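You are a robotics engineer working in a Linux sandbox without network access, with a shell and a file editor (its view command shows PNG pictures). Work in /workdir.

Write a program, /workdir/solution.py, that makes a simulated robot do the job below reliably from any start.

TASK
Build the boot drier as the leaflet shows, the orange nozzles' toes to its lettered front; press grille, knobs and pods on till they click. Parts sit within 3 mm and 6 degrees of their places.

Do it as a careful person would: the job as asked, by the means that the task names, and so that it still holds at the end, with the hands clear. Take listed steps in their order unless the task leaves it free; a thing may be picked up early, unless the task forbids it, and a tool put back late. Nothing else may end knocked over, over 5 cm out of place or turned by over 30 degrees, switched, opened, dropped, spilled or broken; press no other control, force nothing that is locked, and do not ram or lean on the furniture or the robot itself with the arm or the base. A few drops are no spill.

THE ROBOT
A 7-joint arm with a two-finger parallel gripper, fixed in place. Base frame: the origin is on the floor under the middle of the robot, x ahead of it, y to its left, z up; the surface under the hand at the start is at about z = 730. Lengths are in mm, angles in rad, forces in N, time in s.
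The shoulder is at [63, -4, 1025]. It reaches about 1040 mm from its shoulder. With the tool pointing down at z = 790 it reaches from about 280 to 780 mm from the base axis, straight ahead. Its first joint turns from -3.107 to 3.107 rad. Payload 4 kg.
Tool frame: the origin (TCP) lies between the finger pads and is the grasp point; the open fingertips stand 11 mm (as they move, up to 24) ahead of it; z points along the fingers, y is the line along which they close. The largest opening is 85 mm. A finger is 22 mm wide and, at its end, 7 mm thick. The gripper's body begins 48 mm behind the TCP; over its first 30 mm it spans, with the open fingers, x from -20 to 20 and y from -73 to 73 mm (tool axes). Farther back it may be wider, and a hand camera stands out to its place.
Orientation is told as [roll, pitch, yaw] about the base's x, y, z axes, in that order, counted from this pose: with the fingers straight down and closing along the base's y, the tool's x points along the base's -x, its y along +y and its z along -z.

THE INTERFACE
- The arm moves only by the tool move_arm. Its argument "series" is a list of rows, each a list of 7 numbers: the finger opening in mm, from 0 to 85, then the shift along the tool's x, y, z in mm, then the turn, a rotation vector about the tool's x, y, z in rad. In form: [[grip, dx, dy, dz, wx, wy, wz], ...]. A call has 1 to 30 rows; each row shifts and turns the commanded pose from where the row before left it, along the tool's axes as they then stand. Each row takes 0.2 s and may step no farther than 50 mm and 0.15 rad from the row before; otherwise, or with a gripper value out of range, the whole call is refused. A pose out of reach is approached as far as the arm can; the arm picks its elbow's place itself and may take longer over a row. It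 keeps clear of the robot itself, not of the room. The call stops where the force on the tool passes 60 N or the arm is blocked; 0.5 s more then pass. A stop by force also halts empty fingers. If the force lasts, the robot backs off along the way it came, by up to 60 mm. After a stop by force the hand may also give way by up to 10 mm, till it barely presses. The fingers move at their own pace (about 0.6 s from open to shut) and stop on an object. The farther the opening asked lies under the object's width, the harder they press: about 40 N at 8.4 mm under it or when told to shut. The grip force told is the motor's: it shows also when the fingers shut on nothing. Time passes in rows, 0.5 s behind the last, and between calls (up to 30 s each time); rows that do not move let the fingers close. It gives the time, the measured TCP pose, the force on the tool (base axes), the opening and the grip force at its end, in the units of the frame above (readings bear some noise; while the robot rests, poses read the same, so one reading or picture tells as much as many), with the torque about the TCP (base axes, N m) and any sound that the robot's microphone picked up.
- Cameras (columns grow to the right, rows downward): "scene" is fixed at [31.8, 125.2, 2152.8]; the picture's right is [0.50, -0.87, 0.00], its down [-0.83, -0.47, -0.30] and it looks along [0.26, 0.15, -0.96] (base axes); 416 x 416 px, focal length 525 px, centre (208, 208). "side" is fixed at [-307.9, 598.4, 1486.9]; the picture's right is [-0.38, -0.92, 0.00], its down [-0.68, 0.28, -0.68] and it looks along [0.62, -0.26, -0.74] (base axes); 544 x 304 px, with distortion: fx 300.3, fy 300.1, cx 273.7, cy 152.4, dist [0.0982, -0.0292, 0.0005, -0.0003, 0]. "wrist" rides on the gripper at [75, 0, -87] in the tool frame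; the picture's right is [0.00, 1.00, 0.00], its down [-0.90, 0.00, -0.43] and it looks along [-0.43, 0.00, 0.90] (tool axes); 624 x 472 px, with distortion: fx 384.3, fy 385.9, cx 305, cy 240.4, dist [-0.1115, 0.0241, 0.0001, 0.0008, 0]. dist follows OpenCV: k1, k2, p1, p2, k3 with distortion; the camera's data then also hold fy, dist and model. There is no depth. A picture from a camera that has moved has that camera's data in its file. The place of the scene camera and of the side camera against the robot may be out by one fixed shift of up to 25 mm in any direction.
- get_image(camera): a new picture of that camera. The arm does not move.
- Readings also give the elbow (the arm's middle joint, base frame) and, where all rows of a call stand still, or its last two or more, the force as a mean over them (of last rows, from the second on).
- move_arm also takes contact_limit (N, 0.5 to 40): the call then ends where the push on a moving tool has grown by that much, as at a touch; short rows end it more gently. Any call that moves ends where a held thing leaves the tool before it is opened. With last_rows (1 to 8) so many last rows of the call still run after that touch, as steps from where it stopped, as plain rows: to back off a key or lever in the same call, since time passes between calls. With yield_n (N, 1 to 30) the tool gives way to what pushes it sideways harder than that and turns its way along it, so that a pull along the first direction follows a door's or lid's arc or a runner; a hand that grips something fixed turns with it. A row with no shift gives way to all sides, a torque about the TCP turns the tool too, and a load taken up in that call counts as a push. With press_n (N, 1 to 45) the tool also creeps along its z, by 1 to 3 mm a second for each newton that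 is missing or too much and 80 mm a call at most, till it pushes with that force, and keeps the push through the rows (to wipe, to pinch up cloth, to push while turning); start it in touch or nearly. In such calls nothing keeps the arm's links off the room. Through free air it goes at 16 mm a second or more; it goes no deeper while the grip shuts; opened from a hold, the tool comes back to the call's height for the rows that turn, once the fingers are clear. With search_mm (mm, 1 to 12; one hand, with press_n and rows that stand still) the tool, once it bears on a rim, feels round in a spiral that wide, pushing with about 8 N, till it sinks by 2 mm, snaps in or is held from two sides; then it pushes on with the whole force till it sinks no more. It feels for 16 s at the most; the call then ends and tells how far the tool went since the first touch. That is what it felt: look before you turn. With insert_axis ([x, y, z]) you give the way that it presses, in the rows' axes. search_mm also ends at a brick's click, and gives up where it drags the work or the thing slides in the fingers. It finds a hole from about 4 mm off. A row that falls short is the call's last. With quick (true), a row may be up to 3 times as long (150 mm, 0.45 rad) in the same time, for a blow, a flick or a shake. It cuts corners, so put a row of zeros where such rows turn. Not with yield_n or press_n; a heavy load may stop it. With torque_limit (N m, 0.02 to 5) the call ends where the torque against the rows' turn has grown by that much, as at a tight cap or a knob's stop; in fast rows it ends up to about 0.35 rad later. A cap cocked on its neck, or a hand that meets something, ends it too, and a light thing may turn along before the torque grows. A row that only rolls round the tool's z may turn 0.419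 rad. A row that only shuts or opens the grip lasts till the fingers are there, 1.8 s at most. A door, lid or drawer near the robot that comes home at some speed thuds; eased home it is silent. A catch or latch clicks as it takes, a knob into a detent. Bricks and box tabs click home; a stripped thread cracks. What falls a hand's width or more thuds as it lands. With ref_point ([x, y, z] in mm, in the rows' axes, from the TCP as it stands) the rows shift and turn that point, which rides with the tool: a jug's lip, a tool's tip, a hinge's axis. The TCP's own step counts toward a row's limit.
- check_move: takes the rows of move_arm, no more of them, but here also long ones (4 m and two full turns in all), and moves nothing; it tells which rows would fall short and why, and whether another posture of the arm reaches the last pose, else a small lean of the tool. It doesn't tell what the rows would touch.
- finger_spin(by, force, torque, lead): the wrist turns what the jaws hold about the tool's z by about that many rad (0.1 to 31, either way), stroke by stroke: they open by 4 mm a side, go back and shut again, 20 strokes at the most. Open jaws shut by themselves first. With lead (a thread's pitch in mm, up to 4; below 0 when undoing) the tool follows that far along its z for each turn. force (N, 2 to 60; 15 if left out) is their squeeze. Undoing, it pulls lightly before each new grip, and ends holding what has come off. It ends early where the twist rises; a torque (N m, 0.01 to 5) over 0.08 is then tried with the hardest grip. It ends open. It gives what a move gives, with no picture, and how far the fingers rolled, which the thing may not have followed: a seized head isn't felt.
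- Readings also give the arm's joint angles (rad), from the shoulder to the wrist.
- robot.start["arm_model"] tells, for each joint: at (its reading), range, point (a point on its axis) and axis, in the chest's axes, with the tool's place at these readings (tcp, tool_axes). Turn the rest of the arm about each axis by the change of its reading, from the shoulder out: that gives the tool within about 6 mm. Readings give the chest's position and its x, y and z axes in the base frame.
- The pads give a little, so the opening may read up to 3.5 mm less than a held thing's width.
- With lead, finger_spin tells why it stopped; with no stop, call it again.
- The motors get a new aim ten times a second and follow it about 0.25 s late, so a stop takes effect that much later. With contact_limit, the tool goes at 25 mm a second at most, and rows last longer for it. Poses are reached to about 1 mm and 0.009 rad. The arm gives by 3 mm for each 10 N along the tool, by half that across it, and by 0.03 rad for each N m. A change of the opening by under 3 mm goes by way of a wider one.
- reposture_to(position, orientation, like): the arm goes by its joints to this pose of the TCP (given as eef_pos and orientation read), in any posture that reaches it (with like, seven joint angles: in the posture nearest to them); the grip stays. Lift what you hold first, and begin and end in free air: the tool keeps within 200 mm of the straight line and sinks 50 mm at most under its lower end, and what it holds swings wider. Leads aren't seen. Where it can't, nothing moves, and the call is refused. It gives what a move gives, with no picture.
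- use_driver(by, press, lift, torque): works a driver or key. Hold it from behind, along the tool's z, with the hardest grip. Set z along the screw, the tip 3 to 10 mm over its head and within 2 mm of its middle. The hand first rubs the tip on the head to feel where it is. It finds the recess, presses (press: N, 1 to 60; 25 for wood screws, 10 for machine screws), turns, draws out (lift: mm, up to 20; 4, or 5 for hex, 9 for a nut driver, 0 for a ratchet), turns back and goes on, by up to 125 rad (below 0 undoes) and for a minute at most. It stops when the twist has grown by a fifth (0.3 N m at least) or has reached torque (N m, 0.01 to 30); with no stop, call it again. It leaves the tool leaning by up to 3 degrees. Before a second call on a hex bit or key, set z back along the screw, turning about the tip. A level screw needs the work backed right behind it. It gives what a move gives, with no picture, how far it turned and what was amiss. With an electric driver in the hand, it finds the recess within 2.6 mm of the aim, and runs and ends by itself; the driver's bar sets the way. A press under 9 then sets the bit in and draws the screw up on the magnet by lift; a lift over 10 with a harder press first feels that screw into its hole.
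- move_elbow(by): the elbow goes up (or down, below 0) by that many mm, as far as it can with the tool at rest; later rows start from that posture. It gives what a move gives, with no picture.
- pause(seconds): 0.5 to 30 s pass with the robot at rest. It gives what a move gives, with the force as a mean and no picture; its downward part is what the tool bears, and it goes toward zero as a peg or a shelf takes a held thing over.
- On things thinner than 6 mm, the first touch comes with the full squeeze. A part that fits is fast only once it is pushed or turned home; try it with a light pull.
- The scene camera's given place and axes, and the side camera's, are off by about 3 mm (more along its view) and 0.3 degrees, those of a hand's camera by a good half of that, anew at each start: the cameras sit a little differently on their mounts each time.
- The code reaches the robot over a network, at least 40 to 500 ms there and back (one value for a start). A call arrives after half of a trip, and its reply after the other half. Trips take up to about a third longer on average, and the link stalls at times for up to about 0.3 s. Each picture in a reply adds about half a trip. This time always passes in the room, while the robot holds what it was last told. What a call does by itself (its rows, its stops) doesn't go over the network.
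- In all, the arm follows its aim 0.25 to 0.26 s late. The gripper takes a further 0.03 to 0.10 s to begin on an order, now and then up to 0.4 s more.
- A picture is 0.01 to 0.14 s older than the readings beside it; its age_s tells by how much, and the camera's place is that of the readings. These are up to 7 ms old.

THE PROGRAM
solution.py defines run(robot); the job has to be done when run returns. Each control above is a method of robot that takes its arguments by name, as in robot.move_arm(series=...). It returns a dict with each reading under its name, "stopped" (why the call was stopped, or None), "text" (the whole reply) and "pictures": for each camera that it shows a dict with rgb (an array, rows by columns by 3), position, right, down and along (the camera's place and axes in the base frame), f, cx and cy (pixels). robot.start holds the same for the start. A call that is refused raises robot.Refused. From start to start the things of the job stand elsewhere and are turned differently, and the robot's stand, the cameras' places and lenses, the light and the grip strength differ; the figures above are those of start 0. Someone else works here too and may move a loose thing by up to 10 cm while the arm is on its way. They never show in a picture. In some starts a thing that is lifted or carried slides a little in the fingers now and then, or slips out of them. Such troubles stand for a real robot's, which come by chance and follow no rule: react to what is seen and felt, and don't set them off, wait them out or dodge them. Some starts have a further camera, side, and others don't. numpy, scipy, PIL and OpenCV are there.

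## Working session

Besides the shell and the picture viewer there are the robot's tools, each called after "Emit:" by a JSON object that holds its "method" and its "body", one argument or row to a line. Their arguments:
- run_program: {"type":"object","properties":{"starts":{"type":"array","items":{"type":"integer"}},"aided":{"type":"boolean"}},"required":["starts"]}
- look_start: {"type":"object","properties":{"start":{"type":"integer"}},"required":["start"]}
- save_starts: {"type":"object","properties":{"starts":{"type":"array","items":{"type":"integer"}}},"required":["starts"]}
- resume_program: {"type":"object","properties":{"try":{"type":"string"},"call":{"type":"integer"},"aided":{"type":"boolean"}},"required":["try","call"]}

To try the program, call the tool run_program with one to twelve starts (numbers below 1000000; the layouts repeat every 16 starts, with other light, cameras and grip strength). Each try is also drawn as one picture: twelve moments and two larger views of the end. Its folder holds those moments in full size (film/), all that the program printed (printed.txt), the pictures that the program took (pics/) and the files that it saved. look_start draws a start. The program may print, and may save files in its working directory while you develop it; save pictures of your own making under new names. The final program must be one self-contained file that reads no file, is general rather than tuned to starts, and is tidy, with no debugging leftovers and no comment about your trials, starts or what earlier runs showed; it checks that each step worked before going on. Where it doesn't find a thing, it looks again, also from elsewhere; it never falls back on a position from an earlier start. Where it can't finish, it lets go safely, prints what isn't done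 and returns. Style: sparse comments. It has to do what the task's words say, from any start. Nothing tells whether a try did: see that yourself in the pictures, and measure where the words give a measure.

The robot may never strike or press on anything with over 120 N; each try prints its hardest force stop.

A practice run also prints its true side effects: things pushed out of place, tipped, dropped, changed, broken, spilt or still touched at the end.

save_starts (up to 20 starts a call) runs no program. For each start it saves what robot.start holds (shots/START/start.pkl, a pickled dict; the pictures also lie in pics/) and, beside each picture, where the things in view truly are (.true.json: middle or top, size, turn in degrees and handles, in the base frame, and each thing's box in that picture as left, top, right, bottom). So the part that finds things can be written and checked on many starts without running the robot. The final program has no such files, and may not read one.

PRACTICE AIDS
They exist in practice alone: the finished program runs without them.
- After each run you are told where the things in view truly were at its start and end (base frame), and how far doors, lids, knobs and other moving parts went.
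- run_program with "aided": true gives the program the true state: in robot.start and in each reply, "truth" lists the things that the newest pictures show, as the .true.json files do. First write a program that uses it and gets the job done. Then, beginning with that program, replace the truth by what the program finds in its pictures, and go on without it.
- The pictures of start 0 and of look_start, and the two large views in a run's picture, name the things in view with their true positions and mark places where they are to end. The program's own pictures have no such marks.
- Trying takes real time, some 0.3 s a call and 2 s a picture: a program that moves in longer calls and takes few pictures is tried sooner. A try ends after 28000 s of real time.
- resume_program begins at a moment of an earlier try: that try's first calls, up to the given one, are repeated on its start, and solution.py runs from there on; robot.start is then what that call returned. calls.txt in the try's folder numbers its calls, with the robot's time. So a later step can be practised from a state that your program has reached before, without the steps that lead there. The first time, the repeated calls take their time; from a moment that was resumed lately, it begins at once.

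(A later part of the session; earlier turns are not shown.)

```bash
cd /workdir; cat src/p1_shapes.py src/p2_vision.py
```

```text
"""Builds the boot drier: surveys the table with the wrist camera, then picks, fits and checks each part."""
import collections
import copy
import functools
import itertools

import cv2
import numpy as np
from scipy import ndimage
from scipy.spatial.transform import Rotation

X, Y, Z = np.eye(3)
TAU = 2 * np.pi


def turn(vector):
    return Rotation.from_rotvec(vector).as_matrix()


def rotvec(R):
    return Rotation.from_matrix(R).as_rotvec()


def norm(v):
    return np.linalg.norm(v, axis=-1)


def angle(a, b):
    return np.arctan2(norm(np.cross(a, b)), (a * b).sum(-1))


def wrap(a):
    return (a + np.pi) % TAU - np.pi


def joined(records):
    return [np.concatenate(column) for column in zip(*records)]


def grid(*axes):
    return np.stack(np.meshgrid(*axes, indexing='ij'), -1).reshape(-1, len(axes)).astype(float)


# ---------------------------------------------------------------- shapes

CIRCLE = np.array([[np.cos(a), np.sin(a), 0] for a in np.arange(48) * TAU / 48])


def ring(r, z, at=(0, 0)):
    return CIRCLE * r + [at[0], at[1], z]


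def lathe(*profile, at=(0, 0)):
    return np.vstack([ring(r, z, at) for r, z in profile])


def cylinder(r, z0, z1, at=(0, 0)):
    """A solid is (middle, half sizes, radius): a box whose upright edges are rounded."""
    return np.array([at[0], at[1], (z0 + z1) / 2]), np.array([0, 0, (z1 - z0) / 2]), r


def box(x0, x1, y0, y1, z0, z1, r=0.0):
    low, high = np.array([x0, y0, z0], float), np.array([x1, y1, z1], float)
    return (low + high) / 2, (high - low) / 2 - [r, r, 0], r


class Shape:
    """Convex pieces give the silhouette, marks are (curve, side it shows to[, rim it shows through])."""

    def __init__(self, pieces, solids, marks=(), colour='stud'):
        self.pieces, self.solids, self.marks, self.colour = pieces, solids, list(marks), colour


class Kind(Shape):
    """A part with its foot at the origin.

    grips: (height on the axis, width, reach of the fingertips past that point).
    rings: (height, dark radii, light radii) of the pattern that tells one end from the other.
    """

    def __init__(self, name, colour, pieces, solids, marks, grips, clicks=False, round_=True, rings=None):
        super().__init__(pieces, solids, marks, colour)
        self.name, self.grips, self.clicks, self.round, self.rings = name, grips, clicks, round_, rings
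        self.height = max(p[:, 2].max() for p in pieces)
        self.radius, self.corners = solids[0][2], np.vstack(pieces)[::4]


def pipe(name, colour, height, grip):
    neck = height - 20
    return Kind(name, colour,
                [lathe((19.5, 0), (19.5, 25)), lathe((17.3, 25), (17.3, neck)),
                 lathe((15.4, neck), (15.4, height - 1.5), (14, height))],
                [cylinder(19.5, 0, 25), cylinder(17.3, 25, neck), cylinder(15.4, neck, height)],
                [(ring(12, height), 1), (ring(16, 0), -1)], [(grip, 34.6, 12)])


def knob(name, colour):
    return Kind(name, colour, [lathe((13.8, 0), (13.8, 17), (12.8, 18))], [cylinder(14, 0, 18)],
                [(ring(13, 18), 1), (ring(14, 0), -1)], [(12, 28, 8)], clicks=True,
                rings=(0, [0.5, 1.5], [5.5, 7]))


def boot_head():
    sections = zip([-35.4, -33.1, -26.5, -15, 2.3, 21.5, 39, 50.3, 56.9, 59.4],
                   [6.5, 11.9, 16, 19, 20.3, 19.9, 18, 14.8, 10.9, 7],
                   [4.5, 10.3, 13.6, 14.6, 13.8, 12.3, 9.6, 7.1, 5, 3.3])
    return np.vstack([np.c_[np.full(48, x), CIRCLE[:, 0] * w, 51.9 + 0.1 * x + CIRCLE[:, 1] * h]
                      for x, w, h in sections])


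BLUE_KNOB, RED_KNOB = knob('blue knob', 'blue'), knob('red knob', 'red')
FILTER = Kind('filter', 'yellow', [lathe((17.4, 0), (18.2, 1), (18.2, 17), (17.4, 18))], [cylinder(18.2, 0, 18)],
              [(ring(17.7, 17.7), 1), (ring(17.7, 0.3), -1)], [(15, 36, 4)])
POD = Kind('pod', 'purple', [lathe((10, 0), (11, 1), (11, 31), (10, 32))], [cylinder(11, 0, 32)],
           [(ring(10.4, 31.3), 1), (ring(10.4, 0.7), -1)], [(22, 22, 7)], clicks=True,
           rings=(32, [2.4, 5.9], [4.2, 8.2]))
GRILLE = Kind('grille', 'pale', [lathe((26, 0), (26, 21), (25, 22))], [cylinder(26, 0, 22)],
              [(ring(25.8, 21), 1), (ring(26, 0), -1)], [(13, 52, 8)], clicks=True,
              rings=(22, [5, 10, 15, 20], [7.5, 12.5, 17.5, 22.5]))
RISER = pipe('riser', 'black', 95, 60)
EXTENSION = pipe('extension', 'grey', 75, 42)
CUP = Kind('cup', 'sky', [lathe((29, 0), (29, 16))], [cylinder(29, 0, 16)],
           [(ring(29, 16), 1), (ring(26.1, 16), 1), (ring(18, 3), 1, ring(26.1, 16)), (ring(29, 0), -1),
            (ring(18, 0), -1)], [(12, 58, 6)])
CONE = Kind('cone', 'pale', [lathe((19.5, 0), (19.5, 25)), lathe((18.4, 25), (10, 76), (7.3, 79), (3, 82))],
            [cylinder(19.5, 0, 25), cylinder(18.4, 25, 45), cylinder(15, 45, 65), cylinder(12, 65, 82)],
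            [], [(20, 39, 6)])
BOOT = Kind('boot', 'orange', [lathe((19.5, 0), (19.5, 25)), lathe((17.1, 25), (17.1, 48)), boot_head()],
            [cylinder(19.5, 0, 25), cylinder(17.1, 25, 45), box(-35, 30, -20, 20, 39, 66, 17),
             box(10, 60, -18, 18, 47, 66, 15)],
            [], [(52, 40, 12), (14, 39, 8)], round_=False)

# The base's frame: origin on its top in the middle of the filter ring, the lettered front toward -y.
FRONT, REAR = [(-135, -45), (135, -45)], [(-70, 48), (70, 48)]
SOCKETS, HEAT, TIME = [(-145, 55), (145, 55)], (-48, -58), (48, -58)
BASE_HEIGHT, TRAY_HEIGHT, TABLE_Z = 55, 12, 730
STUDS = ([(15.2, 19.6, 13.3, 12, at) for at in FRONT + REAR] + [(15.6, 11.4, 14.4, 11.3, at) for at in SOCKETS]
         + [(22, 9, 21, 19, (0, 0))])
BASE = Shape([lathe((r, 0), (r, h + 1.5 * (top - r)), (top, h), at=at) for r, h, top, _, at in STUDS],
             [box(-175, 175, -85, 85, -BASE_HEIGHT, 0), cylinder(3, 0, 12, HEAT), cylinder(3, 0, 12, TIME)]
             + [cylinder(r, 0, h, at) for r, h, _, _, at in STUDS],
             [(ring(bore, h, at), 1) for _, h, _, bore, at in STUDS])


class Body:
    """A shape at a pose."""

    def __init__(self, shape, p, R=np.eye(3)):
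        self.shape, self.p, self.R = shape, np.array(p, float), np.array(R, float)
        self.score, self.examined = 0.0, False

    def world(self, points):
        return np.asarray(points) @ self.R.T + self.p

    def local(self, points):
        return (points - self.p) @ self.R

    def carried(self, p, R):
        """This body, given in a frame, with that frame at a pose."""
        return Body(self.shape, p + R @ self.p, R @ self.R)

    def seen_from(self, p, R):
        return Body(self.shape, (self.p - p) @ R, R.T @ self.R)

    def holder(self, hold):
        """The pose of the frame in which this body has the pose of hold."""
        R = self.R @ hold.R.T
        return self.p - R @ hold.p, R

    @property
    def middle(self):
        return self.world(Z * self.shape.height / 2)

    @property
    def lean(self):
        return angle(self.R[:, 2], Z)

    def distance(self, points):
        q, best = self.local(points), np.inf
        for middle, half, r in self.shape.solids:
            d = np.abs(q - middle) - half
            side = np.hypot(np.maximum(d[..., 0], 0), np.maximum(d[..., 1], 0)) - r
            side = side + np.minimum(np.maximum(d[..., 0], d[..., 1]), 0)
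            outside = np.hypot(np.maximum(side, 0), np.maximum(d[..., 2], 0))
            best = np.minimum(best, outside + np.minimum(np.maximum(side, d[..., 2]), 0))
        return best


def distance(bodies, points):
    best = np.full(points.shape[:-1], 1e3)
    for body in bodies:
        best = np.minimum(best, body.distance(points))
    return best


# ---------------------------------------------------------------- the hand

DOWN = np.diag([-1.0, 1.0, -1.0])
CAMERA, SIGHT = np.array([75, 0, -86.6]), turn(Y * -0.4455) @ Z
CAMERA_AXES = np.array([Y, np.cross(SIGHT, Y), SIGHT])
# The light strips on the sides of the fully open fingers.
STRIPS = Shape([grid([11], [side * 44, side * 49], [-26.7, 6.9]) for side in (-1, 1)], [], colour='steel')


def tip_ahead(opening):
    return 24.6 - 57.15 + np.sqrt(57.15 ** 2 - (opening / 2 - 5) ** 2)


def finger_sections(opening):
    """The convex pieces of one finger as (half width along x, outline in the tool's y and z)."""
    y, z = opening / 2, tip_ahead(opening)
    return [(11, np.array([(y, z), (y + 7, z), (y + 13, z - 18), (y + 15, z - 38), (y, z - 38)])),
            (14, np.array([(y + 4, z - 34), (y + 16, z - 34), (y + 31, z - 48), (y + 31, z - 58), (y + 4, z - 50)])),
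            (20, np.array([(y + 31, z - 46), (y + 19, z - 46), (8, -72), (8, -90), (66, -90)]))]


def finger_pieces(opening):
    return [np.array([(sx * half, sy * y, z) for y, z in section for sx in (-1, 1)])
            for half, section in finger_sections(opening) for sy in (-1, 1)]


@functools.lru_cache(maxsize=None)
def hand_points(opening, width):
    """Points on the hand and wrist at an opening; the tips stand as far ahead as they will on that width."""
    points = [grid(np.linspace(-20, 20, 5), np.linspace(-20, 20, 5), [-48]),
              grid([52, 76, 100], np.linspace(-44, 44, 5), [-76, -122])]
    points += [ring(r, z)[::4] for r, z in [(38, -75), (38, -110)] + [(48, z) for z in range(-150, -380, -45)]]
    for (half, section), step in zip(finger_sections(opening), (7, 12, 18)):
        rim = np.vstack([np.linspace(a, b, int(norm(b - a) / step) + 1, endpoint=False)
                         for a, b in zip(section, np.roll(section, -1, 0))])
        rim[:, 1] += tip_ahead(width) - tip_ahead(opening)
        for x, side in grid(np.linspace(-half, half, 5 if step == 7 else 3), [-1, 1]):
            points.append(np.c_[np.full(len(rim), x), rim * [side, 1]])
    return np.vstack(points)


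# ---------------------------------------------------------------- pictures

# Hues as (log R/G, log B/G) against the tray's felt; neutral things differ by their log brightness against it.
HUES = dict(felt=[(0, 0)], neutral=[(0.21, 0.12)], wood=[(0.42, -0.19), (0.32, -0.08), (0.47, -0.28)],
            purple=[(0.41, 0.45)], yellow=[(0.3, -0.62), (0.26, -0.42)], orange=[(0.66, -0.3), (0.9, -0.5)],
            sky=[(-0.08, 0.3), (-0.25, 0.36)], red=[(0.8, 0.05), (1.2, 0.05)], blue=[(-0.25, 0.62), (-0.5, 0.75)])
SHADES = dict(stud=(-9, -0.62), black=(-9, -0.4), grey=(-0.85, 0.55), pale=(-0.5, 9), white=(-0.1, 9),
              steel=(-0.5, 9))


def hue_lead(name):
    """A table over all hues of how much nearer each lies to this hue than to any other."""
    hues = grid(np.arange(200), np.arange(200)).reshape(200, 200, 1, 2) / 50 - 2
    gaps = {key: norm(hues - HUES[key]).min(2) for key in HUES}
    own = gaps.pop(name)
    return (np.min(list(gaps.values()), 0) - own).astype(np.float32)


LEADS = {name: hue_lead(name) for name in HUES}


def felt_mask(rgb):
    log = np.log(cv2.GaussianBlur(np.asarray(rgb, np.float32), (0, 0), 1) + 8)
    green = log[..., 1] - log[..., 0]
    return (green > 0.12) & (green < 0.45) & (log[..., 1] - log[..., 2] > 0.04) & (log[..., 1] > 3.75)


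class Eye:
    """What is learned about a camera: its mounting error (mm, mrad) and how the felt looks to it."""

    def __init__(self):
        self.error, self.felt = np.zeros(6), None


class View:
    def __init__(self, picture, eye, opening=None):
        self.rgb = np.asarray(picture['rgb'], np.uint8)
        self.given = np.array(picture['position'], float)
        u, _, vt = np.linalg.svd(np.array([picture['right'], picture['down'], picture['along']], float))
        self.given_axes = u @ vt
        self.focal = np.array([picture['f'], picture.get('fy', picture['f'])], float)
        self.centre = np.array([picture['cx'], picture['cy']], float)
        self.lens = np.array(picture.get('dist', np.zeros(5)), float)
        self.smooth = cv2.GaussianBlur(self.rgb.astype(np.float32), (0, 0), 0.7)
        self.eye, self.cache, self.used = eye, {}, None
        self.open = np.zeros(self.rgb.shape[:2], np.uint8)
        self.open[4:-4, 4:-4] = 1
        if opening is not None:
            R = self.given_axes.T @ CAMERA_AXES
            p = self.given - R @ CAMERA
            self.hand = p, R
            for piece in finger_pieces(opening):
                corners = np.clip(self.project(piece @ R.T + p), -3000, 3000).astype(np.int32)
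                cv2.fillConvexPoly(self.open, cv2.convexHull(corners), 0)
            self.open = cv2.erode(self.open, np.ones((7, 7), np.uint8))

    def pose(self):
        error = self.eye.error
        if self.used is not error:
            self.used = error
            self.posed = self.given + error[:3] @ self.given_axes, turn(-error[3:] / 1000) @ self.given_axes
        return self.posed

    def project(self, points):
        position, axes = self.pose()
        q = (points - position) @ axes.T
        depth = np.maximum(q[..., 2], 5)
        x, y = q[..., 0] / depth, q[..., 1] / depth
        r2 = np.minimum(x * x + y * y, 2)
        k1, k2, p1, p2, k3 = self.lens
        gain = 1 + r2 * (k1 + r2 * (k2 + r2 * k3)) + 2 * p1 * y + 2 * p2 * x
        return np.stack([x * gain + p2 * r2, y * gain + p1 * r2], -1) * self.focal + self.centre

    def on_plane(self, uv, z):
        K = np.array([[self.focal[0], 0, self.centre[0]], [0, self.focal[1], self.centre[1]], [0, 0, 1]])
        xy = cv2.undistortPoints(np.array(uv, float).reshape(-1, 1, 2), K, self.lens).reshape(-1, 2)
        position, axes = self.pose()
        rays = np.c_[xy, np.ones(len(xy))] @ axes
        return position + rays * ((z - position[2]) / np.minimum(rays[:, 2], -1e-3))[:, None]

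    @staticmethod
    def sample(image, uv):
        flat = np.asarray(uv, np.float32).reshape(-1, 2)
        rows = np.resize(flat, (len(flat) // 512 + 1, 512, 2))
        values = cv2.remap(image, rows, None, cv2.INTER_LINEAR)
        return values.reshape(-1, *image.shape[2:])[:len(flat)].reshape(uv.shape[:-1] + image.shape[2:])

    def shows(self, uv):
        return self.sample(self.open, uv) > 0

    def tones(self):
        if 'tones' not in self.cache:
            log = np.log(self.smooth + 8) - self.eye.felt.astype(np.float32)
            self.cache['tones'] = np.dstack([log[..., 0] - log[..., 1], log[..., 2] - log[..., 1], log.mean(2)])
        return self.cache['tones']

    def colour(self, name):
        """How well each pixel fits a named colour, from 0 to 1."""
        if name not in self.cache:
            a, b, light = cv2.split(self.tones())
            lead = cv2.remap(LEADS['neutral' if name in SHADES else name], (b + 2) * 50, (a + 2) * 50,
                             cv2.INTER_LINEAR, borderMode=cv2.BORDER_REPLICATE)
            if name in SHADES:
                low, high = SHADES[name]
                lead = np.minimum(lead + np.clip(-0.3 * light - 0.1, 0, 0.15),
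                                  0.4 * np.minimum(light - low, high - light))
            self.cache[name] = np.clip(lead / 0.12 + 0.5, 0, 1)
        return self.cache[name]

    def edges(self, uv, normals, reach, colour, bounds):
        """Offset along each normal to the likeliest edge, and its strength; bounds have the colour inside."""
        steps = np.arange(-reach - 2, reach + 2.01, 0.25)
        lines = uv[:, None] + steps[:, None] * normals[:, None]
        across = normals[:, None, ::-1] * [1, -1]
        profile = sum(self.sample(self.smooth, lines + k * across) for k in (-1, 0, 1)) / 3
        slope, steps = norm(profile[:, 12:-4] - profile[:, 4:-12]), steps[8:-8]
        own = self.sample(self.colour(colour), lines)
        bounding = np.where(bounds[:, None], 0.25 + np.maximum(own[:, :-16] - own[:, 16:], 0), 1)
        peaks = slope >= ndimage.maximum_filter1d(slope, 5, axis=1)
        level = profile[:, 8:-8].mean(2) + 30
        best = (peaks * bounding * slope / (0.6 * level + slope) * np.exp(-0.6 * (steps / reach) ** 2)).argmax(1)
        each = np.arange(len(best))
        weight = np.maximum(slope - 0.7 * slope[each, best, None], 0) * (np.abs(steps - steps[best, None]) < 1.1)
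        return (weight * steps).sum(1) / (weight.sum(1) + 1e-9), slope[each, best] / level[each, best]


def trace(points, uv, step):
    """Evenly spaced samples on a closed convex curve in the picture: places in space, pixels, outward normals."""
    edge = np.roll(uv, -1, 0) - uv
    length = norm(edge) + 1e-9
    run = np.r_[0, np.cumsum(length)]
    at = np.linspace(0, run[-1], int(np.clip(run[-1] / step, 12, 400)), endpoint=False)
    i = np.searchsorted(run, at, 'right') - 1
    t = ((at - run[i]) / length[i])[:, None]
    normals = edge[i, ::-1] * [1, -1] / length[i, None]
    pixels = uv[i] + edge[i] * t
    normals *= np.sign(((pixels - uv.mean(0)) * normals).sum())
    return points[i] * (1 - t) + points[(i + 1) % len(uv)] * t, pixels, normals


def outline(view, body, hiding=(), step=3.0, marks=True):
    """Visible edge points of a body, their normals in the picture, which bound it, and the share that shows."""
    camera, hulls, found = view.pose()[0], [], []
    for piece in body.shape.pieces:
        points = body.world(piece)
        uv = view.project(points)
        order = cv2.convexHull(uv.astype(np.float32), returnPoints=False)[:, 0]
        hulls.append(trace(points[order], uv[order], step))

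    def outside(uv, hull):
        return (uv @ hull[2].T - (hull[1] * hull[2]).sum(1)).max(1)

    for hull in hulls:
        points, uv, normals = hull
        keep = np.all([outside(uv, other) > 0.3 for other in hulls if other is not hull] + [uv[:, 0] < np.inf], 0)
        found.append((points[keep], normals[keep], keep[keep]))
    for curve, side, *window in body.shape.marks if marks else ():
        points = body.world(curve)
        if angle(camera - body.world(curve.mean(0)), side * body.R[:, 2]) < 1.25:
            points, uv, normals = trace(points, view.project(points), step)
            keep = np.min([outside(uv, hull) for hull in hulls], 0) < -1.5
            for rim in map(body.world, window):
                keep &= outside(uv, trace(rim, view.project(rim), step)) < -2
            found.append((points[keep], normals[keep], ~keep[keep]))
    points, normals, bounds = joined(found)
    keep = view.shows(view.project(points))
    if len(hiding) and keep.any():
        rays = camera - points
        sight = points[:, None] + rays[:, None] / norm(rays)[:, None, None] * np.geomspace(3, 170, 22)[:, None]
        keep &= distance(hiding, sight).min(1) > -0.5
    return points[keep], normals[keep], bounds[keep], keep.mean()


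def edge_terms(view, body, hiding, reach):
    """Edge points, their offsets in pixels from the edges seen, the offsets' gradients in space, and weights."""
    points, normals, bounds, _ = outline(view, body, hiding)
    if len(points) == 0:
        return points, np.zeros(0), points, np.zeros(0)
    uv = view.project(points)
    offset, strength = view.edges(uv, normals, reach, body.shape.colour, bounds)
    slope = np.stack([((view.project(points + 0.01 * e) - uv) * normals).sum(1) / 0.01 for e in (X, Y, Z)], 1)
    return points, offset, slope, np.clip(strength / 0.15, 0, 1) ** 2


def tightness(body, views, hiding=()):
    """The share of a body's edges that lie right on edges in the pictures."""
    _, offset, slope, weight = joined(edge_terms(view, body, hiding, 3) for view in views)
    slack = np.maximum(0.9, 0.7 * norm(slope))
    return (np.sqrt(weight) * np.exp(-(offset / slack) ** 2)).sum() / (len(offset) + 3)


def solve(J, offset, weight, reach, spread, drift):
    """One robust least-squares step under a Gaussian prior, from which the estimate has drifted so far."""
    prior, step = np.diag(1 / np.asarray(spread, float) ** 2), np.zeros(J.shape[1])
    for scale in (0.7, 0.45, 0.3, 0.3):
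        w = weight / (1 + ((offset - J @ step) / (scale * reach)) ** 2) ** 2 / 3
        step = np.linalg.solve(J.T @ (J * w[:, None]) + prior, J.T @ (w * offset) - prior @ drift)
    return step


def refine(body, views, spread, hiding=(), reaches=(6, 4, 3, 2, 2), axes=np.eye(3), pivot=None):
    """Fits a body to the pictures' edges; spread is its freedom (mm, rad) along and about the axes."""
    fitted, drift = Body(body.shape, body.p, body.R), np.zeros(6)
    pivot = np.zeros(3) if pivot is None else body.local(pivot)
    for reach in reaches:
        centre = fitted.world(pivot)
        points, offset, slope, weight = joined(edge_terms(view, fitted, hiding, reach) for view in views)
        step = solve(np.c_[slope @ axes, np.cross(points - centre, slope) @ axes], offset, weight, reach, spread, drift)
        drift = drift + step
        fitted.R = turn(axes @ step[3:]) @ fitted.R
        fitted.p = centre + axes @ step[:3] - fitted.R @ pivot
    return fitted


def calibrate(base, views):
    """Fits the camera's mounting error, and with it the base, to the base's studs and the open fingers."""
    eye, near = views[0].eye, copy.copy(views[0])
    near.smooth, near.cache = np.mean([view.smooth for view in views], 0), {}
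    near.open = np.ones_like(near.open)
    for reach in (14, 9, 6, 4, 3, 2, 2, 1.5):
        sightings, rows = [(near, Body(STRIPS, *near.hand))] + [(view, base) for view in views if reach < 9], []
        for view, body in sightings:
            (points, offset, slope, weight), (camera, M) = edge_terms(view, body, (), reach), view.pose()
            J = np.c_[-slope @ M.T, -np.cross(points - camera, slope) @ M.T / 1000,
                      slope * (body is base), np.cross(points - base.p, slope)[:, 2] * (body is base)]
            rows.append((J, offset, weight * (1 if body is base else 8)))
        step = solve(*joined(rows), reach, [2, 2, 4, 3, 3, 3, 9, 9, 9, 0.1], np.r_[eye.error, 0, 0, 0, 0])
        eye.error, base = eye.error + step[:6], Body(BASE, base.p + step[6:9], turn(Z * step[9]) @ base.R)
    return base


def match(body, views, hiding=(), shifts=np.zeros((1, 3)), margin=2.0):
    """For each shift of a body, how well its outline encloses its colour (0 to 1); also how much of it is seen."""
    total, seen = np.zeros(len(shifts)), 0.0
    for view in views:
        points, normals, _, share = outline(view, body, hiding, 5.0, marks=False)
        if share < 0.3:
            continue
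        own = view.colour(body.shape.colour)
        uv = view.project(points + shifts[:, None])
        inner, outer = uv - margin * normals, uv + margin * normals
        contrast = norm((view.sample(view.tones(), inner) - view.sample(view.tones(), outer)) * [1.5, 1.5, 1])
        filled = np.maximum(view.sample(own, inner), view.sample(own, inner - margin * normals))
        total += share * (filled * np.clip(contrast / 0.3, 0, 1) * view.shows(uv)).mean(1)
        seen += share
    return total / max(seen, 1e-6), seen


def plan_view(views, name, cells, z):
    """A colour as the views agree on it at height z over a grid of cells; also how many views show each cell."""
    points = np.dstack([cells, np.broadcast_to(z, cells.shape[:2])])
    total, count = np.zeros(cells.shape[:2], np.float32), np.zeros(cells.shape[:2], np.float32)
    for view in views:
        uv = view.project(points)
        shown = view.shows(uv)
        total += shown * view.sample(view.colour(name), uv)
        count += shown
    return total / np.maximum(count, 1), count


def cells_about(centre, half, step):
    axis = np.arange(-half, half + 0.01, step)
    return grid(axis, axis).reshape(len(axis), len(axis), 2) + centre[:2]
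```

```bash
cd /workdir; cat src/p3_find.py src/p4_move.py
```

```text
# ---------------------------------------------------------------- finding things

SURE, LIKELY = 0.66, 0.42


def upright(yaw):
    return turn(Z * yaw)


def find_tray(views):
    cells = cells_about(np.array([300.0, 0]), 900, 3)
    felt, count = plan_view(views, 'felt', cells, TABLE_Z + TRAY_HEIGHT)
    mask = ndimage.binary_opening((felt > 0.5) & (count > 1))
    if mask.sum() < 3000:
        return None
    labels = ndimage.label(ndimage.binary_dilation(mask, iterations=8))[0]
    spots = cells[mask & (labels == np.bincount(labels[mask]).argmax())]
    centre, size, degrees = cv2.minAreaRect(spots.astype(np.float32))
    R = upright(np.radians(degrees + 90 * (size[1] > size[0])))
    R = R if R[:2, 1] @ centre > 0 else R @ upright(np.pi)
    a, b = max(size) / 2, min(size) / 2 + 2
    solids = [box(-a, a, -b, b, -30, 0), box(a - 1, a + 15, -b, b, -30, 15), box(-a - 15, -a + 1, -b, b, -30, 15)]
    return Body(Shape([], solids), [*centre, TABLE_Z + TRAY_HEIGHT], R)


def vote(image, cells, z, shape, spots, weights, yaws):
    """The body whose weighted spots gather most from a plan view, with that mean as its score."""
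    best, step = None, cells[1, 0, 0] - cells[0, 0, 0]
    for yaw in yaws:
        offsets = np.round(np.array(spots) @ upright(yaw)[:2, :2].T / step).astype(int)
        votes = sum(w * np.roll(image, -o, (0, 1)) for o, w in zip(offsets, weights)) / len(spots)
        if best is None or votes.max() > best.score:
            best = Body(shape, [*cells.reshape(-1, 2)[votes.argmax()], z], upright(yaw))
            best.score = votes.max()
    return best


def find_base(views, tray):
    """Looks for the pattern of the base's black studs."""
    cells, top = cells_about(tray.p, 420, 3), tray.p[2] + BASE_HEIGHT
    black = plan_view(views, 'stud', cells, top + 9)[0]
    studs = np.minimum(cv2.GaussianBlur(black, (0, 0), 2.7) - cv2.GaussianBlur(black, (0, 0), 8), 0.25)
    base = vote(studs, cells, top, BASE, FRONT + REAR + SOCKETS, np.ones(6), np.arange(0, TAU, 0.035))
    if base.score < 0.1:
        return None
    shifts, tried = grid(*[np.arange(-6, 6.1, 1.5)] * 2, np.arange(-6, 6.1, 3)), []
    for yaw in (-0.02, 0, 0.02):
        turned = Body(BASE, base.p, upright(yaw) @ base.R)
        score = match(turned, views, (), shifts, 1.5)[0]
        turned.p, turned.score = turned.p + shifts[score.argmax()], score.max()
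        tried.append(turned)
    return refine(max(tried, key=lambda body: body.score), views, [5, 5, 5, 1e-5, 1e-5, 0.1], (), (4, 3, 3, 2))


def find_leaflet(views, tray):
    """Looks for the white lower edge of the leaflet, which leans away behind the tray."""
    cells, table = cells_about(tray.world([0, 280, 0]), 330, 3), tray.p[2] - TRAY_HEIGHT
    white = cv2.GaussianBlur(plan_view(views, 'white', cells, table + 2)[0], (0, 0), 0.7)
    along = np.linspace(-203, 203, 12)
    spots = [(x, 4) for x in along] + [(x, -4) for x in along] + [(x, 4) for x in (-222, -215, 215, 222)]
    shape = Shape([], [box(-214, 214, 0, 300, -90, 2)])
    leaflet = vote(white, cells, table, shape, spots, [1] * 12 + [-1] * 16,
                   rotvec(tray.R)[2] + np.arange(-0.6, 0.6, 0.015))
    leaflet.R = leaflet.R @ turn(X * np.radians(61))
    return leaflet if leaflet.score > 0.15 else None


def find_table(views, tray):
    """The table, closed in by a wall wherever its wood ends beside or behind the tray."""
    steps, (a, b, _) = np.arange(20, 700, 4.0), tray.shape.solids[0][1]

    def end(start, way, across):
        cells = tray.world(np.add(start, np.multiply.outer(steps, way))[:, None] + np.multiply.outer(*across))
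        wood, count = plan_view(views, 'wood', cells[..., :2], tray.p[2] - TRAY_HEIGHT)
        ended = ((wood > 0.5) | (count == 0)).mean(1) < 0.15
        return steps[ended.argmax()] if ended.any() else steps[-1]

    left, right = (a + end(side * a * X, side * X, (np.linspace(-b, b, 30), Y)) for side in (-1, 1))
    rear = b + end(b * Y, Y, (np.linspace(-a, a, 60), X))
    solids = [box(-left, right, -b - 60, rear, -90, 0)]
    for gap, low in ((0, -90), (62, 235)):  # higher up, fittings may stand out from a wall
        solids += [box(-left, right, rear - gap, 3000, low, 2000), box(-3000, gap - left, -900, 900, low, 2000),
                   box(right - gap, 3000, -900, 900, low, 2000)]
    return Body(Shape([], solids), tray.p - Z * TRAY_HEIGHT, tray.R)


class World:
    def __init__(self, views, tray, base):
        self.tray, self.base = tray, base
        self.table, self.leaflet = find_table(views, tray), find_leaflet(views, tray)
        self.loose, self.placed = [], {}

    def level_with(self, base):
        """Takes over a better measure of the base, on whose height all other heights hang."""
        rise, self.base = base.p[2] - BASE_HEIGHT - self.tray.p[2], base
        for body in filter(None, (self.table, self.tray, self.leaflet)):
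            body.p = body.p + rise * Z

    def furniture(self):
        return [body for body in (self.table, self.tray, self.base, self.leaflet) if body]

    def bodies(self, without=None):
        return [b for b in self.furniture() + self.loose + list(self.placed.values()) if b is not without]

    def screens(self, body):
        """The bodies that may hide this one."""
        near = [b for b in self.loose + list(self.placed.values()) if b is not body and norm(b.p - body.p) < 190]
        return near + [b for b in (self.base, self.tray, self.leaflet) if b and b.distance(body.p) < 120]

    def floor(self, xy):
        """Height of the surface that a thing at these places rests on."""
        points = np.concatenate([xy[..., :2], np.zeros(xy.shape[:-1] + (1,))], -1)
        z = np.full(xy.shape[:-1], self.table.p[2])
        for body in (self.tray, self.base):
            points[..., 2] = body.p[2]
            inside = (np.abs(body.local(points)[..., :2]) < body.shape.solids[0][1][:2]).all(-1)
            z = np.where(inside, body.p[2], z)
        return z

    def on_table(self, xy):
        points = np.concatenate([xy, np.full(xy.shape[:-1] + (1,), self.table.p[2])], -1)
        middle, half, _ = self.table.shape.solids[0]
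        inside = (np.abs(self.table.local(points) - middle)[..., :2] < half[:2]).all(-1)
        return inside & (self.leaflet.distance(points + 20 * Z) > 0 if self.leaflet else True)

    def stands(self, part):
        return part.lean < 0.01 and abs(part.p[2] - self.floor(part.p)) < 3


def resting_turns(kind, fallen):
    yaws = [upright(yaw) for yaw in np.arange(20) * TAU / 20]
    if not fallen:
        return [np.eye(3)] if kind.round else yaws
    if not kind.round:
        return [R @ turn(X * side * 1.57) for R in yaws for side in (-1, 1)]
    leaning = [R @ turn(X * 0.5) for R in yaws[::2]] if kind.height < 40 else []
    return leaning + [R @ turn(X * 1.6) for R in yaws] + [turn(X * np.pi)] * (kind.rings is None)


def flipped(part):
    return Body(part.shape, part.world(Z * part.shape.height), part.R @ turn(X * np.pi))


def ring_evidence(part, views, screens):
    """Above zero where the views show the part's ring pattern at the end that should bear it."""
    z, dark, light = part.shape.rings
    face, total = part.world(Z * z), 0.0
    for view in views:
        ray = view.pose()[0] - face
        facing = ray @ part.R[:, 2] / norm(ray) * (1 if z else -1)
        uv = [view.project(part.world(np.vstack([ring(r, z) for r in radii]))) for radii in (dark, light)]
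        free = distance(screens, face + np.outer(np.geomspace(4, 170, 22), ray / norm(ray))).min() > 0
        if facing > 0.45 and norm(ray) < 290 and free and view.shows(uv[1]).all():
            low, high = (view.sample(view.tones(), spots)[:, 2].mean() for spots in uv)
            total += (np.clip((high - low) / 0.08, 0, 1) - 0.5) * facing ** 2 * (200 / norm(ray)) ** 2
    return total


def end_evidence(part, views, screens):
    return ring_evidence(part, views, screens) - ring_evidence(flipped(part), views, screens)


def fit_part(part, views, world, screens):
    """Refines a part's pose, prefers it standing on its floor where that fits as well, and scores it."""
    views = [view for view in views if outline(view, part, screens)[3] > 0.3]
    if not views:
        return Body(part.shape, part.p, part.R)
    spin = 1e-4 if part.shape.round else 0.2
    best = refine(part, views, [8, 8, 5, 0.15, 0.15, spin], screens, (5, 4, 3, 2, 2), part.R, part.middle)
    if part.shape.rings and end_evidence(best, views, screens) < 0:
        best = flipped(best)
    tight = tightness(best, views, screens)
    if best.lean < 0.5:
        heading = np.arctan2(best.R[1, 0], best.R[0, 0])
        level = Body(part.shape, [*best.middle[:2], world.floor(best.middle)], upright(heading))
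        level = refine(level, views, [8, 8, 0.2, 1e-4, 1e-4, spin], screens, (4, 3, 2))
        level_tight = tightness(level, views, screens)
        if level_tight > tight - 0.09 or (best.lean < 0.1 and abs(best.p[2] - level.p[2]) < 2):
            best, tight = level, max(tight, level_tight)
    score, seen = match(best, views, screens)
    best.score = score[0] * min(1, 0.45 + 0.75 * tight) * min(1, 0.7 + 0.15 * seen)
    return best


def try_place(kind, spot, views, world, fallen):
    """The likeliest parts of a kind about a place, standing or fallen."""
    span = min(12 + kind.height / 3 * (fallen or not kind.round), 36)
    offsets = cells_about(np.zeros(2), span, span / 6).reshape(-1, 2)
    shifts = np.c_[offsets, world.floor(spot + offsets)]
    views = [v for v in views if v.shows(v.project(np.r_[spot, world.floor(spot) + 15]))]
    views = sorted(views, key=lambda v: norm(v.given[:2] - spot))[:5]
    tried, screens = [], world.screens(Body(kind, [*spot, world.floor(spot)]))
    for R in resting_turns(kind, fallen):
        corners = kind.corners @ R.T
        middle = (corners.min(0) + corners.max(0)) / 2
        part = Body(kind, [*(spot - middle[:2]), -corners[:, 2].min()], R)
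        part.p[2] += np.median(shifts[:, 2])
        lifts = shifts - Z * np.median(shifts[:, 2])
        score = match(part, views, screens, lifts, margin=2.5)[0]
        part.p, part.score = part.p + lifts[score.argmax()], score.max()
        tried.append(part)
    tried = sorted(tried, key=lambda part: -part.score)[:3]
    return [fit_part(part, views, world, screens) for part in tried
            if part.score > max(0.2, 0.75 * tried[0].score)]


def colour_spots(kind, views, world, centre, half):
    """Places where the views agree on a kind's colour, the best first."""
    cells = cells_about(centre, half, 4)
    floor = world.floor(cells)
    colour, count = plan_view(views, kind.colour, cells, floor + min(kind.height / 2, 18))
    colour = colour * world.on_table(cells) * (count >= min(2, len(views)))
    blob = cv2.GaussianBlur(colour, (0, 0), kind.radius / 6) - cv2.GaussianBlur(colour, (0, 0), kind.radius / 2)
    peaks = (blob == ndimage.maximum_filter(blob, 9)) & (blob > 0.09)
    return cells[peaks][np.argsort(-blob[peaks])]


def overlap(a, b):
    return min(u.distance(v.world([solid[0] for solid in v.shape.solids])).min() for u, v in ((a, b), (b, a))) < 1


def find_parts(wanted, views, world, centre, half):
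    """Adds to the world's loose parts what the views show of the wanted {kind: number}."""
    spots = {kind: colour_spots(kind, views, world, centre, half) for kind in wanted if wanted[kind] > 0}
    known, found, tried = world.loose + list(world.placed.values()), [], []
    for fallen in (False, True):
        sure = [part for part in found if part.score > SURE]
        for kind in spots:
            if sum(part.shape is kind for part in sure) < wanted[kind]:
                free = [s for s in spots[kind] if distance(known + sure, np.r_[s, world.floor(s) + 10]) > 4]
                for spot in free[:wanted[kind] + 9]:
                    tried += try_place(kind, spot, views, world, fallen)
        found = []
        for part in sorted(tried, key=lambda part: -part.score - 0.08 * world.stands(part)):
            room = sum(other.shape is part.shape for other in found) < wanted[part.shape]
            if room and part.score > LIKELY and not any(overlap(part, other) for other in known + found):
                found.append(part)
    world.loose += found
    return found


def sight_part(part, view, world, screens):
    """Corrects a resting part's place from one close view."""
    shifts = grid(*[np.arange(-9, 9.1, 1.5)] * 2, [0])
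    score = match(part, [view], screens, shifts)[0] - 0.004 * norm(shifts)
    seen = Body(part.shape, part.p + shifts[score.argmax()], part.R)
    spin = 1e-4 if part.shape.round and part.lean < 0.1 else 0.1
    seen = refine(seen, [view], [3, 3, 0.02, 1e-4, 1e-4, spin], screens, (4, 3, 2, 2), pivot=seen.middle)
    seen.score = match(seen, [view], screens)[0][0] * min(1, 0.45 + 0.75 * tightness(seen, [view], screens))
    return seen


def sight_placed(part, seat, view, world):
    """Measures a part that was left on its seat."""
    screens = world.screens(seat)
    seen = Body(part.shape, [*part.p[:2], seat.p[2]], upright(rotvec(part.R)[2]))
    seen = refine(seen, [view], [1, 1, 0.02, 1e-4, 1e-4, 1e-4 if part.shape.round else 0.1], screens, (5, 3, 2, 2))
    seen.score = tightness(seen, [view], screens)
    return seen


def measure_hold(grasp, view, world):
    """The pose in the tool's frame of a resting part on which the fingers have just closed."""
    p, R = view.hand
    hold = grasp.part.seen_from(p, R)
    hold.p[1] = grasp.hold.p[1]
    level = np.cross(R[:, 1], Z) / norm(np.cross(R[:, 1], Z))
    axes = np.array([level, R[:, 1], np.cross(level, R[:, 1])]).T
    spin = 1e-4 if hold.shape.round else 0.03
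    spread = [2, 0.5, 0.03, 1e-4, 1e-4, spin] if world.stands(grasp.part) else [2, 0.5, 0.3, 0.003, 0.02, 0.01]
    part = refine(hold.carried(p, R), [view], spread, (), (6, 4, 3, 2), axes, p)
    hold = part.seen_from(p, R)
    hold.score = tightness(part, [view])
    return hold


def track_hold(hold, before, after):
    return hold


def fit_held(hold, view, p, R):
    """Measures a gripped part in the tool's frame; it can have slid or swung between the pads only."""
    part, tried = hold.carried(p, R), []
    pivot, shifts = p + R @ Z * 10, grid(np.arange(-12, 12.1, 1.5), [0], np.arange(-8, 16.1, 4)) @ R.T
    for swing in np.arange(-0.3, 0.31, 0.06):
        swung = part.seen_from(pivot, R).carried(pivot, R @ turn(Y * swing))
        score = match(swung, [view], (), shifts, 3.0)[0] - 0.002 * norm(shifts) - 0.1 * abs(swing)
        swung.p, swung.score = swung.p + shifts[score.argmax()], score.max()
        tried.append(swung)
    fits = []
    for start in [part] + sorted(tried, key=lambda body: -body.score)[:3]:
        fitted = refine(start, [view], [3, 0.4, 2, 0.006, 0.04, 0.02], (), (7, 5, 4, 3, 2.5), R, pivot)
        fitted.score = tightness(fitted, [view])
        fits.append(fitted)
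    best = max(fits, key=lambda body: body.score + 0.06 * (body is fits[0]))
    hold = best.seen_from(p, R)
    hold.score = best.score
    return hold

# ---------------------------------------------------------------- moving

UPPER_ARM, FOREARM, WRIST = 420.8, 314.3, 310.0


class Trouble(Exception):
    pass


class Dropped(Trouble):
    pass


class Arm:
    def __init__(self, robot):
        self.robot, self.grip, self.width, self.heard = robot, 85.0, None, ''
        self.bias, self.sightings = np.zeros(3), 0
        joints = np.array(robot.start['arm_model']['point'])
        self.shoulder = np.array([*joints[0, :2], joints[1, 2]]) + robot.start['chest position']
        self.read(robot.start)

    def read(self, reply):
        self.p = self.bias + reply['eef_pos']
        self.R = Rotation.from_euler('xyz', reply['orientation']).as_matrix() @ DOWN
        self.opening, self.roll = reply['opening'], reply['joint angles'][6] + np.pi
        self.stopped = reply['stopped']
        self.heard += str(reply.get('heard', ''))

    def agree(self, p):
        """Learns the offset between the readings and the tool's place as the camera's data give it."""
        self.sightings += 1
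        change = (p - self.p) / min(self.sightings, 6)
        self.bias, self.p = self.bias + change, self.p + change

    def rest(self):
        self.read(self.robot.pause(seconds=0.5))

    def azimuth(self, p):
        return np.arctan2(p[1] - self.shoulder[1], p[0] - self.shoulder[0])

    def posture(self, p, R):
        """With the elbow up: the wrist's distance, its bend, the forearm's twist and the hand's roll (0 to 2 pi)."""
        wrist = p - WRIST * R[:, 2] - self.shoulder
        reach, out = norm(wrist), wrist * [1, 1, 0] / norm(wrist[:2])
        slope = angle(Z, wrist) + np.arccos(np.clip((reach ** 2 + FOREARM ** 2 - UPPER_ARM ** 2)
                                                    / (2 * reach * FOREARM), -1, 1))
        forearm = out * np.sin(slope) + Z * np.cos(slope)
        hinge = np.cross(forearm, R[:, 2])
        roll = np.arctan2(np.cross(R[:, 1], hinge) @ R[:, 2], hinge @ R[:, 1]) % TAU
        return reach, angle(forearm, R[:, 2]), angle(np.cross(Z, out), hinge), roll

    def strain(self, p, R):
        """How awkward a pose is for the arm; infinite where it is out of reach."""
        reach, bend, twist, roll = self.posture(p, R)
        if not (250 < reach < 730 and 0.3 < bend < 1.95 and twist < 1.7 and abs(roll - np.pi) < 2.65):
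            return np.inf
        return max(0, reach - 700, 280 - reach) / 30 + max(0, abs(roll - np.pi) - 2.1) * 2 + 0.3 * twist

    def polar(self, p, R, roll):
        """A pose as azimuth, radius, height, yaw and tilt about the arm's first axis, the yaw nearest to roll."""
        azimuth = self.azimuth(p)
        R = upright(-azimuth) @ R @ DOWN
        axis = np.cross(Z, R[:, 2])
        tilt = axis / (norm(axis) + 1e-12) * angle(Z, R[:, 2])
        yaw = roll + wrap(rotvec(turn(-tilt) @ R)[2] - roll)
        return np.array([azimuth, norm((p - self.shoulder)[:2]), p[2], yaw, tilt[0], tilt[1]])

    def pose(self, polar):
        """The inverse of polar, drawn in or out to where the wrist reaches."""
        azimuth, radius, z, yaw, *tilt = polar
        R = upright(azimuth) @ turn([*tilt, 0]) @ upright(yaw) @ DOWN
        p = np.array([*(self.shoulder + upright(azimuth) @ X * radius)[:2], z])
        wrist = p - WRIST * R[:, 2] - self.shoulder
        near, far = (np.sqrt(max(limit ** 2 - wrist[2] ** 2, 1)) for limit in (250, 730))
        p[:2] += wrist[:2] * (np.clip(norm(wrist[:2]), near, far) / norm(wrist[:2]) - 1)
        return p, R

    def arc(self, p, R, level=0.0):
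        """Poses that rise to a level, swing about the arm's first axis and come down to the goal."""
        a, b = self.polar(self.p, self.R, self.roll), self.polar(p, R, self.posture(p, R)[3])
        high_a, high_b = a.copy(), b.copy()
        high_a[2], high_b[2] = max(a[2], level), max(b[2], level)
        poses = []
        for u, v in ((a, high_a), (high_a, high_b), (high_b, b)):
            d = v - u
            n = max(norm([d[0] * max(u[1], v[1]), d[1], d[2]]) / 42, (abs(d[0] + d[3]) + norm(d[4:])) / 0.13)
            if n > 0.02:
                poses += [self.pose(w) for w in np.linspace(u, v, int(n) + 2)[1:]] + [self.pose(v)]
        return poses + [(p, R)]

    def rows(self, poses, step=48.0):
        rows, (p0, R0) = [], (self.p, self.R)
        for p, R in poses:
            shift, spin = p - p0, rotvec(R0.T @ R)
            n = int(max(norm(shift) / step, norm(spin) / 0.145)) + 1
            for i in range(n):
                rows.append([float(v) for v in (self.grip, *(shift / n @ R0 @ turn(spin * i / n)), *(spin / n))])
            p0, R0 = p, R
        return rows

    def call(self, rows, **options):
        self.read(self.robot.move_arm(series=rows, **options))
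        if self.width and (self.opening < self.width - 7 or 'left' in str(self.stopped)):
            self.check_hold()

    def check_hold(self):
        self.rest()
        if self.opening < self.width - 7:
            self.width = None
            raise Dropped('it slipped out of the fingers')

    def follow(self, poses, step=48.0):
        rows = self.rows(poses, step)
        for i in range(0, len(rows), 30):
            self.call(rows[i:i + 30])
            if self.stopped:
                raise Trouble(self.stopped)
        p, R = poses[-1]
        if norm(p - self.p) > 15 or norm(rotvec(self.R.T @ R)) > 0.06:
            raise Trouble('the arm fell short')

    def shift(self, p, step=20.0):
        self.follow([(p, self.R)] * 2, step)

    def feel(self, p, limit, R=None, step=5.0):
        """Goes slowly toward a place and tells whether something was touched on the way."""
        rows = self.rows([(p, self.R if R is None else R)], max(step, norm(p - self.p) / 28))
        self.call(rows, contact_limit=limit)
        return self.stopped is not None

    def fingers(self, grip):
        self.grip, self.width = float(grip), None
        self.call([[self.grip] + [0.0] * 6] * 2)


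def clearance(points, p, R, bodies):
    near = [b for b in bodies if not isinstance(b.shape, Kind) or norm(b.p - p) < 300]
    return distance(near, points @ R.T + p).min()


def crowding(points, p, R, bodies):
    """A cost for little room about the hand, infinite where it would touch."""
    if clearance(points, p, R, bodies) < 1.5:
        return np.inf
    return (max(0, 9 - clearance(points, p + 6 * Z, R, bodies)) / 3) ** 2


def cheapest(options, extra, patience=400):
    """The option (cost, ...) with the least sum of its cost and extra(*rest), as (sum, result of extra)."""
    best = (np.inf, None)
    for cost, *rest in sorted(options, key=lambda option: option[0])[:patience]:
        if cost >= best[0] - 0.15:
            break
        more, result = extra(*rest)
        if cost + more < best[0]:
            best = (cost + more, result)
    return best
```

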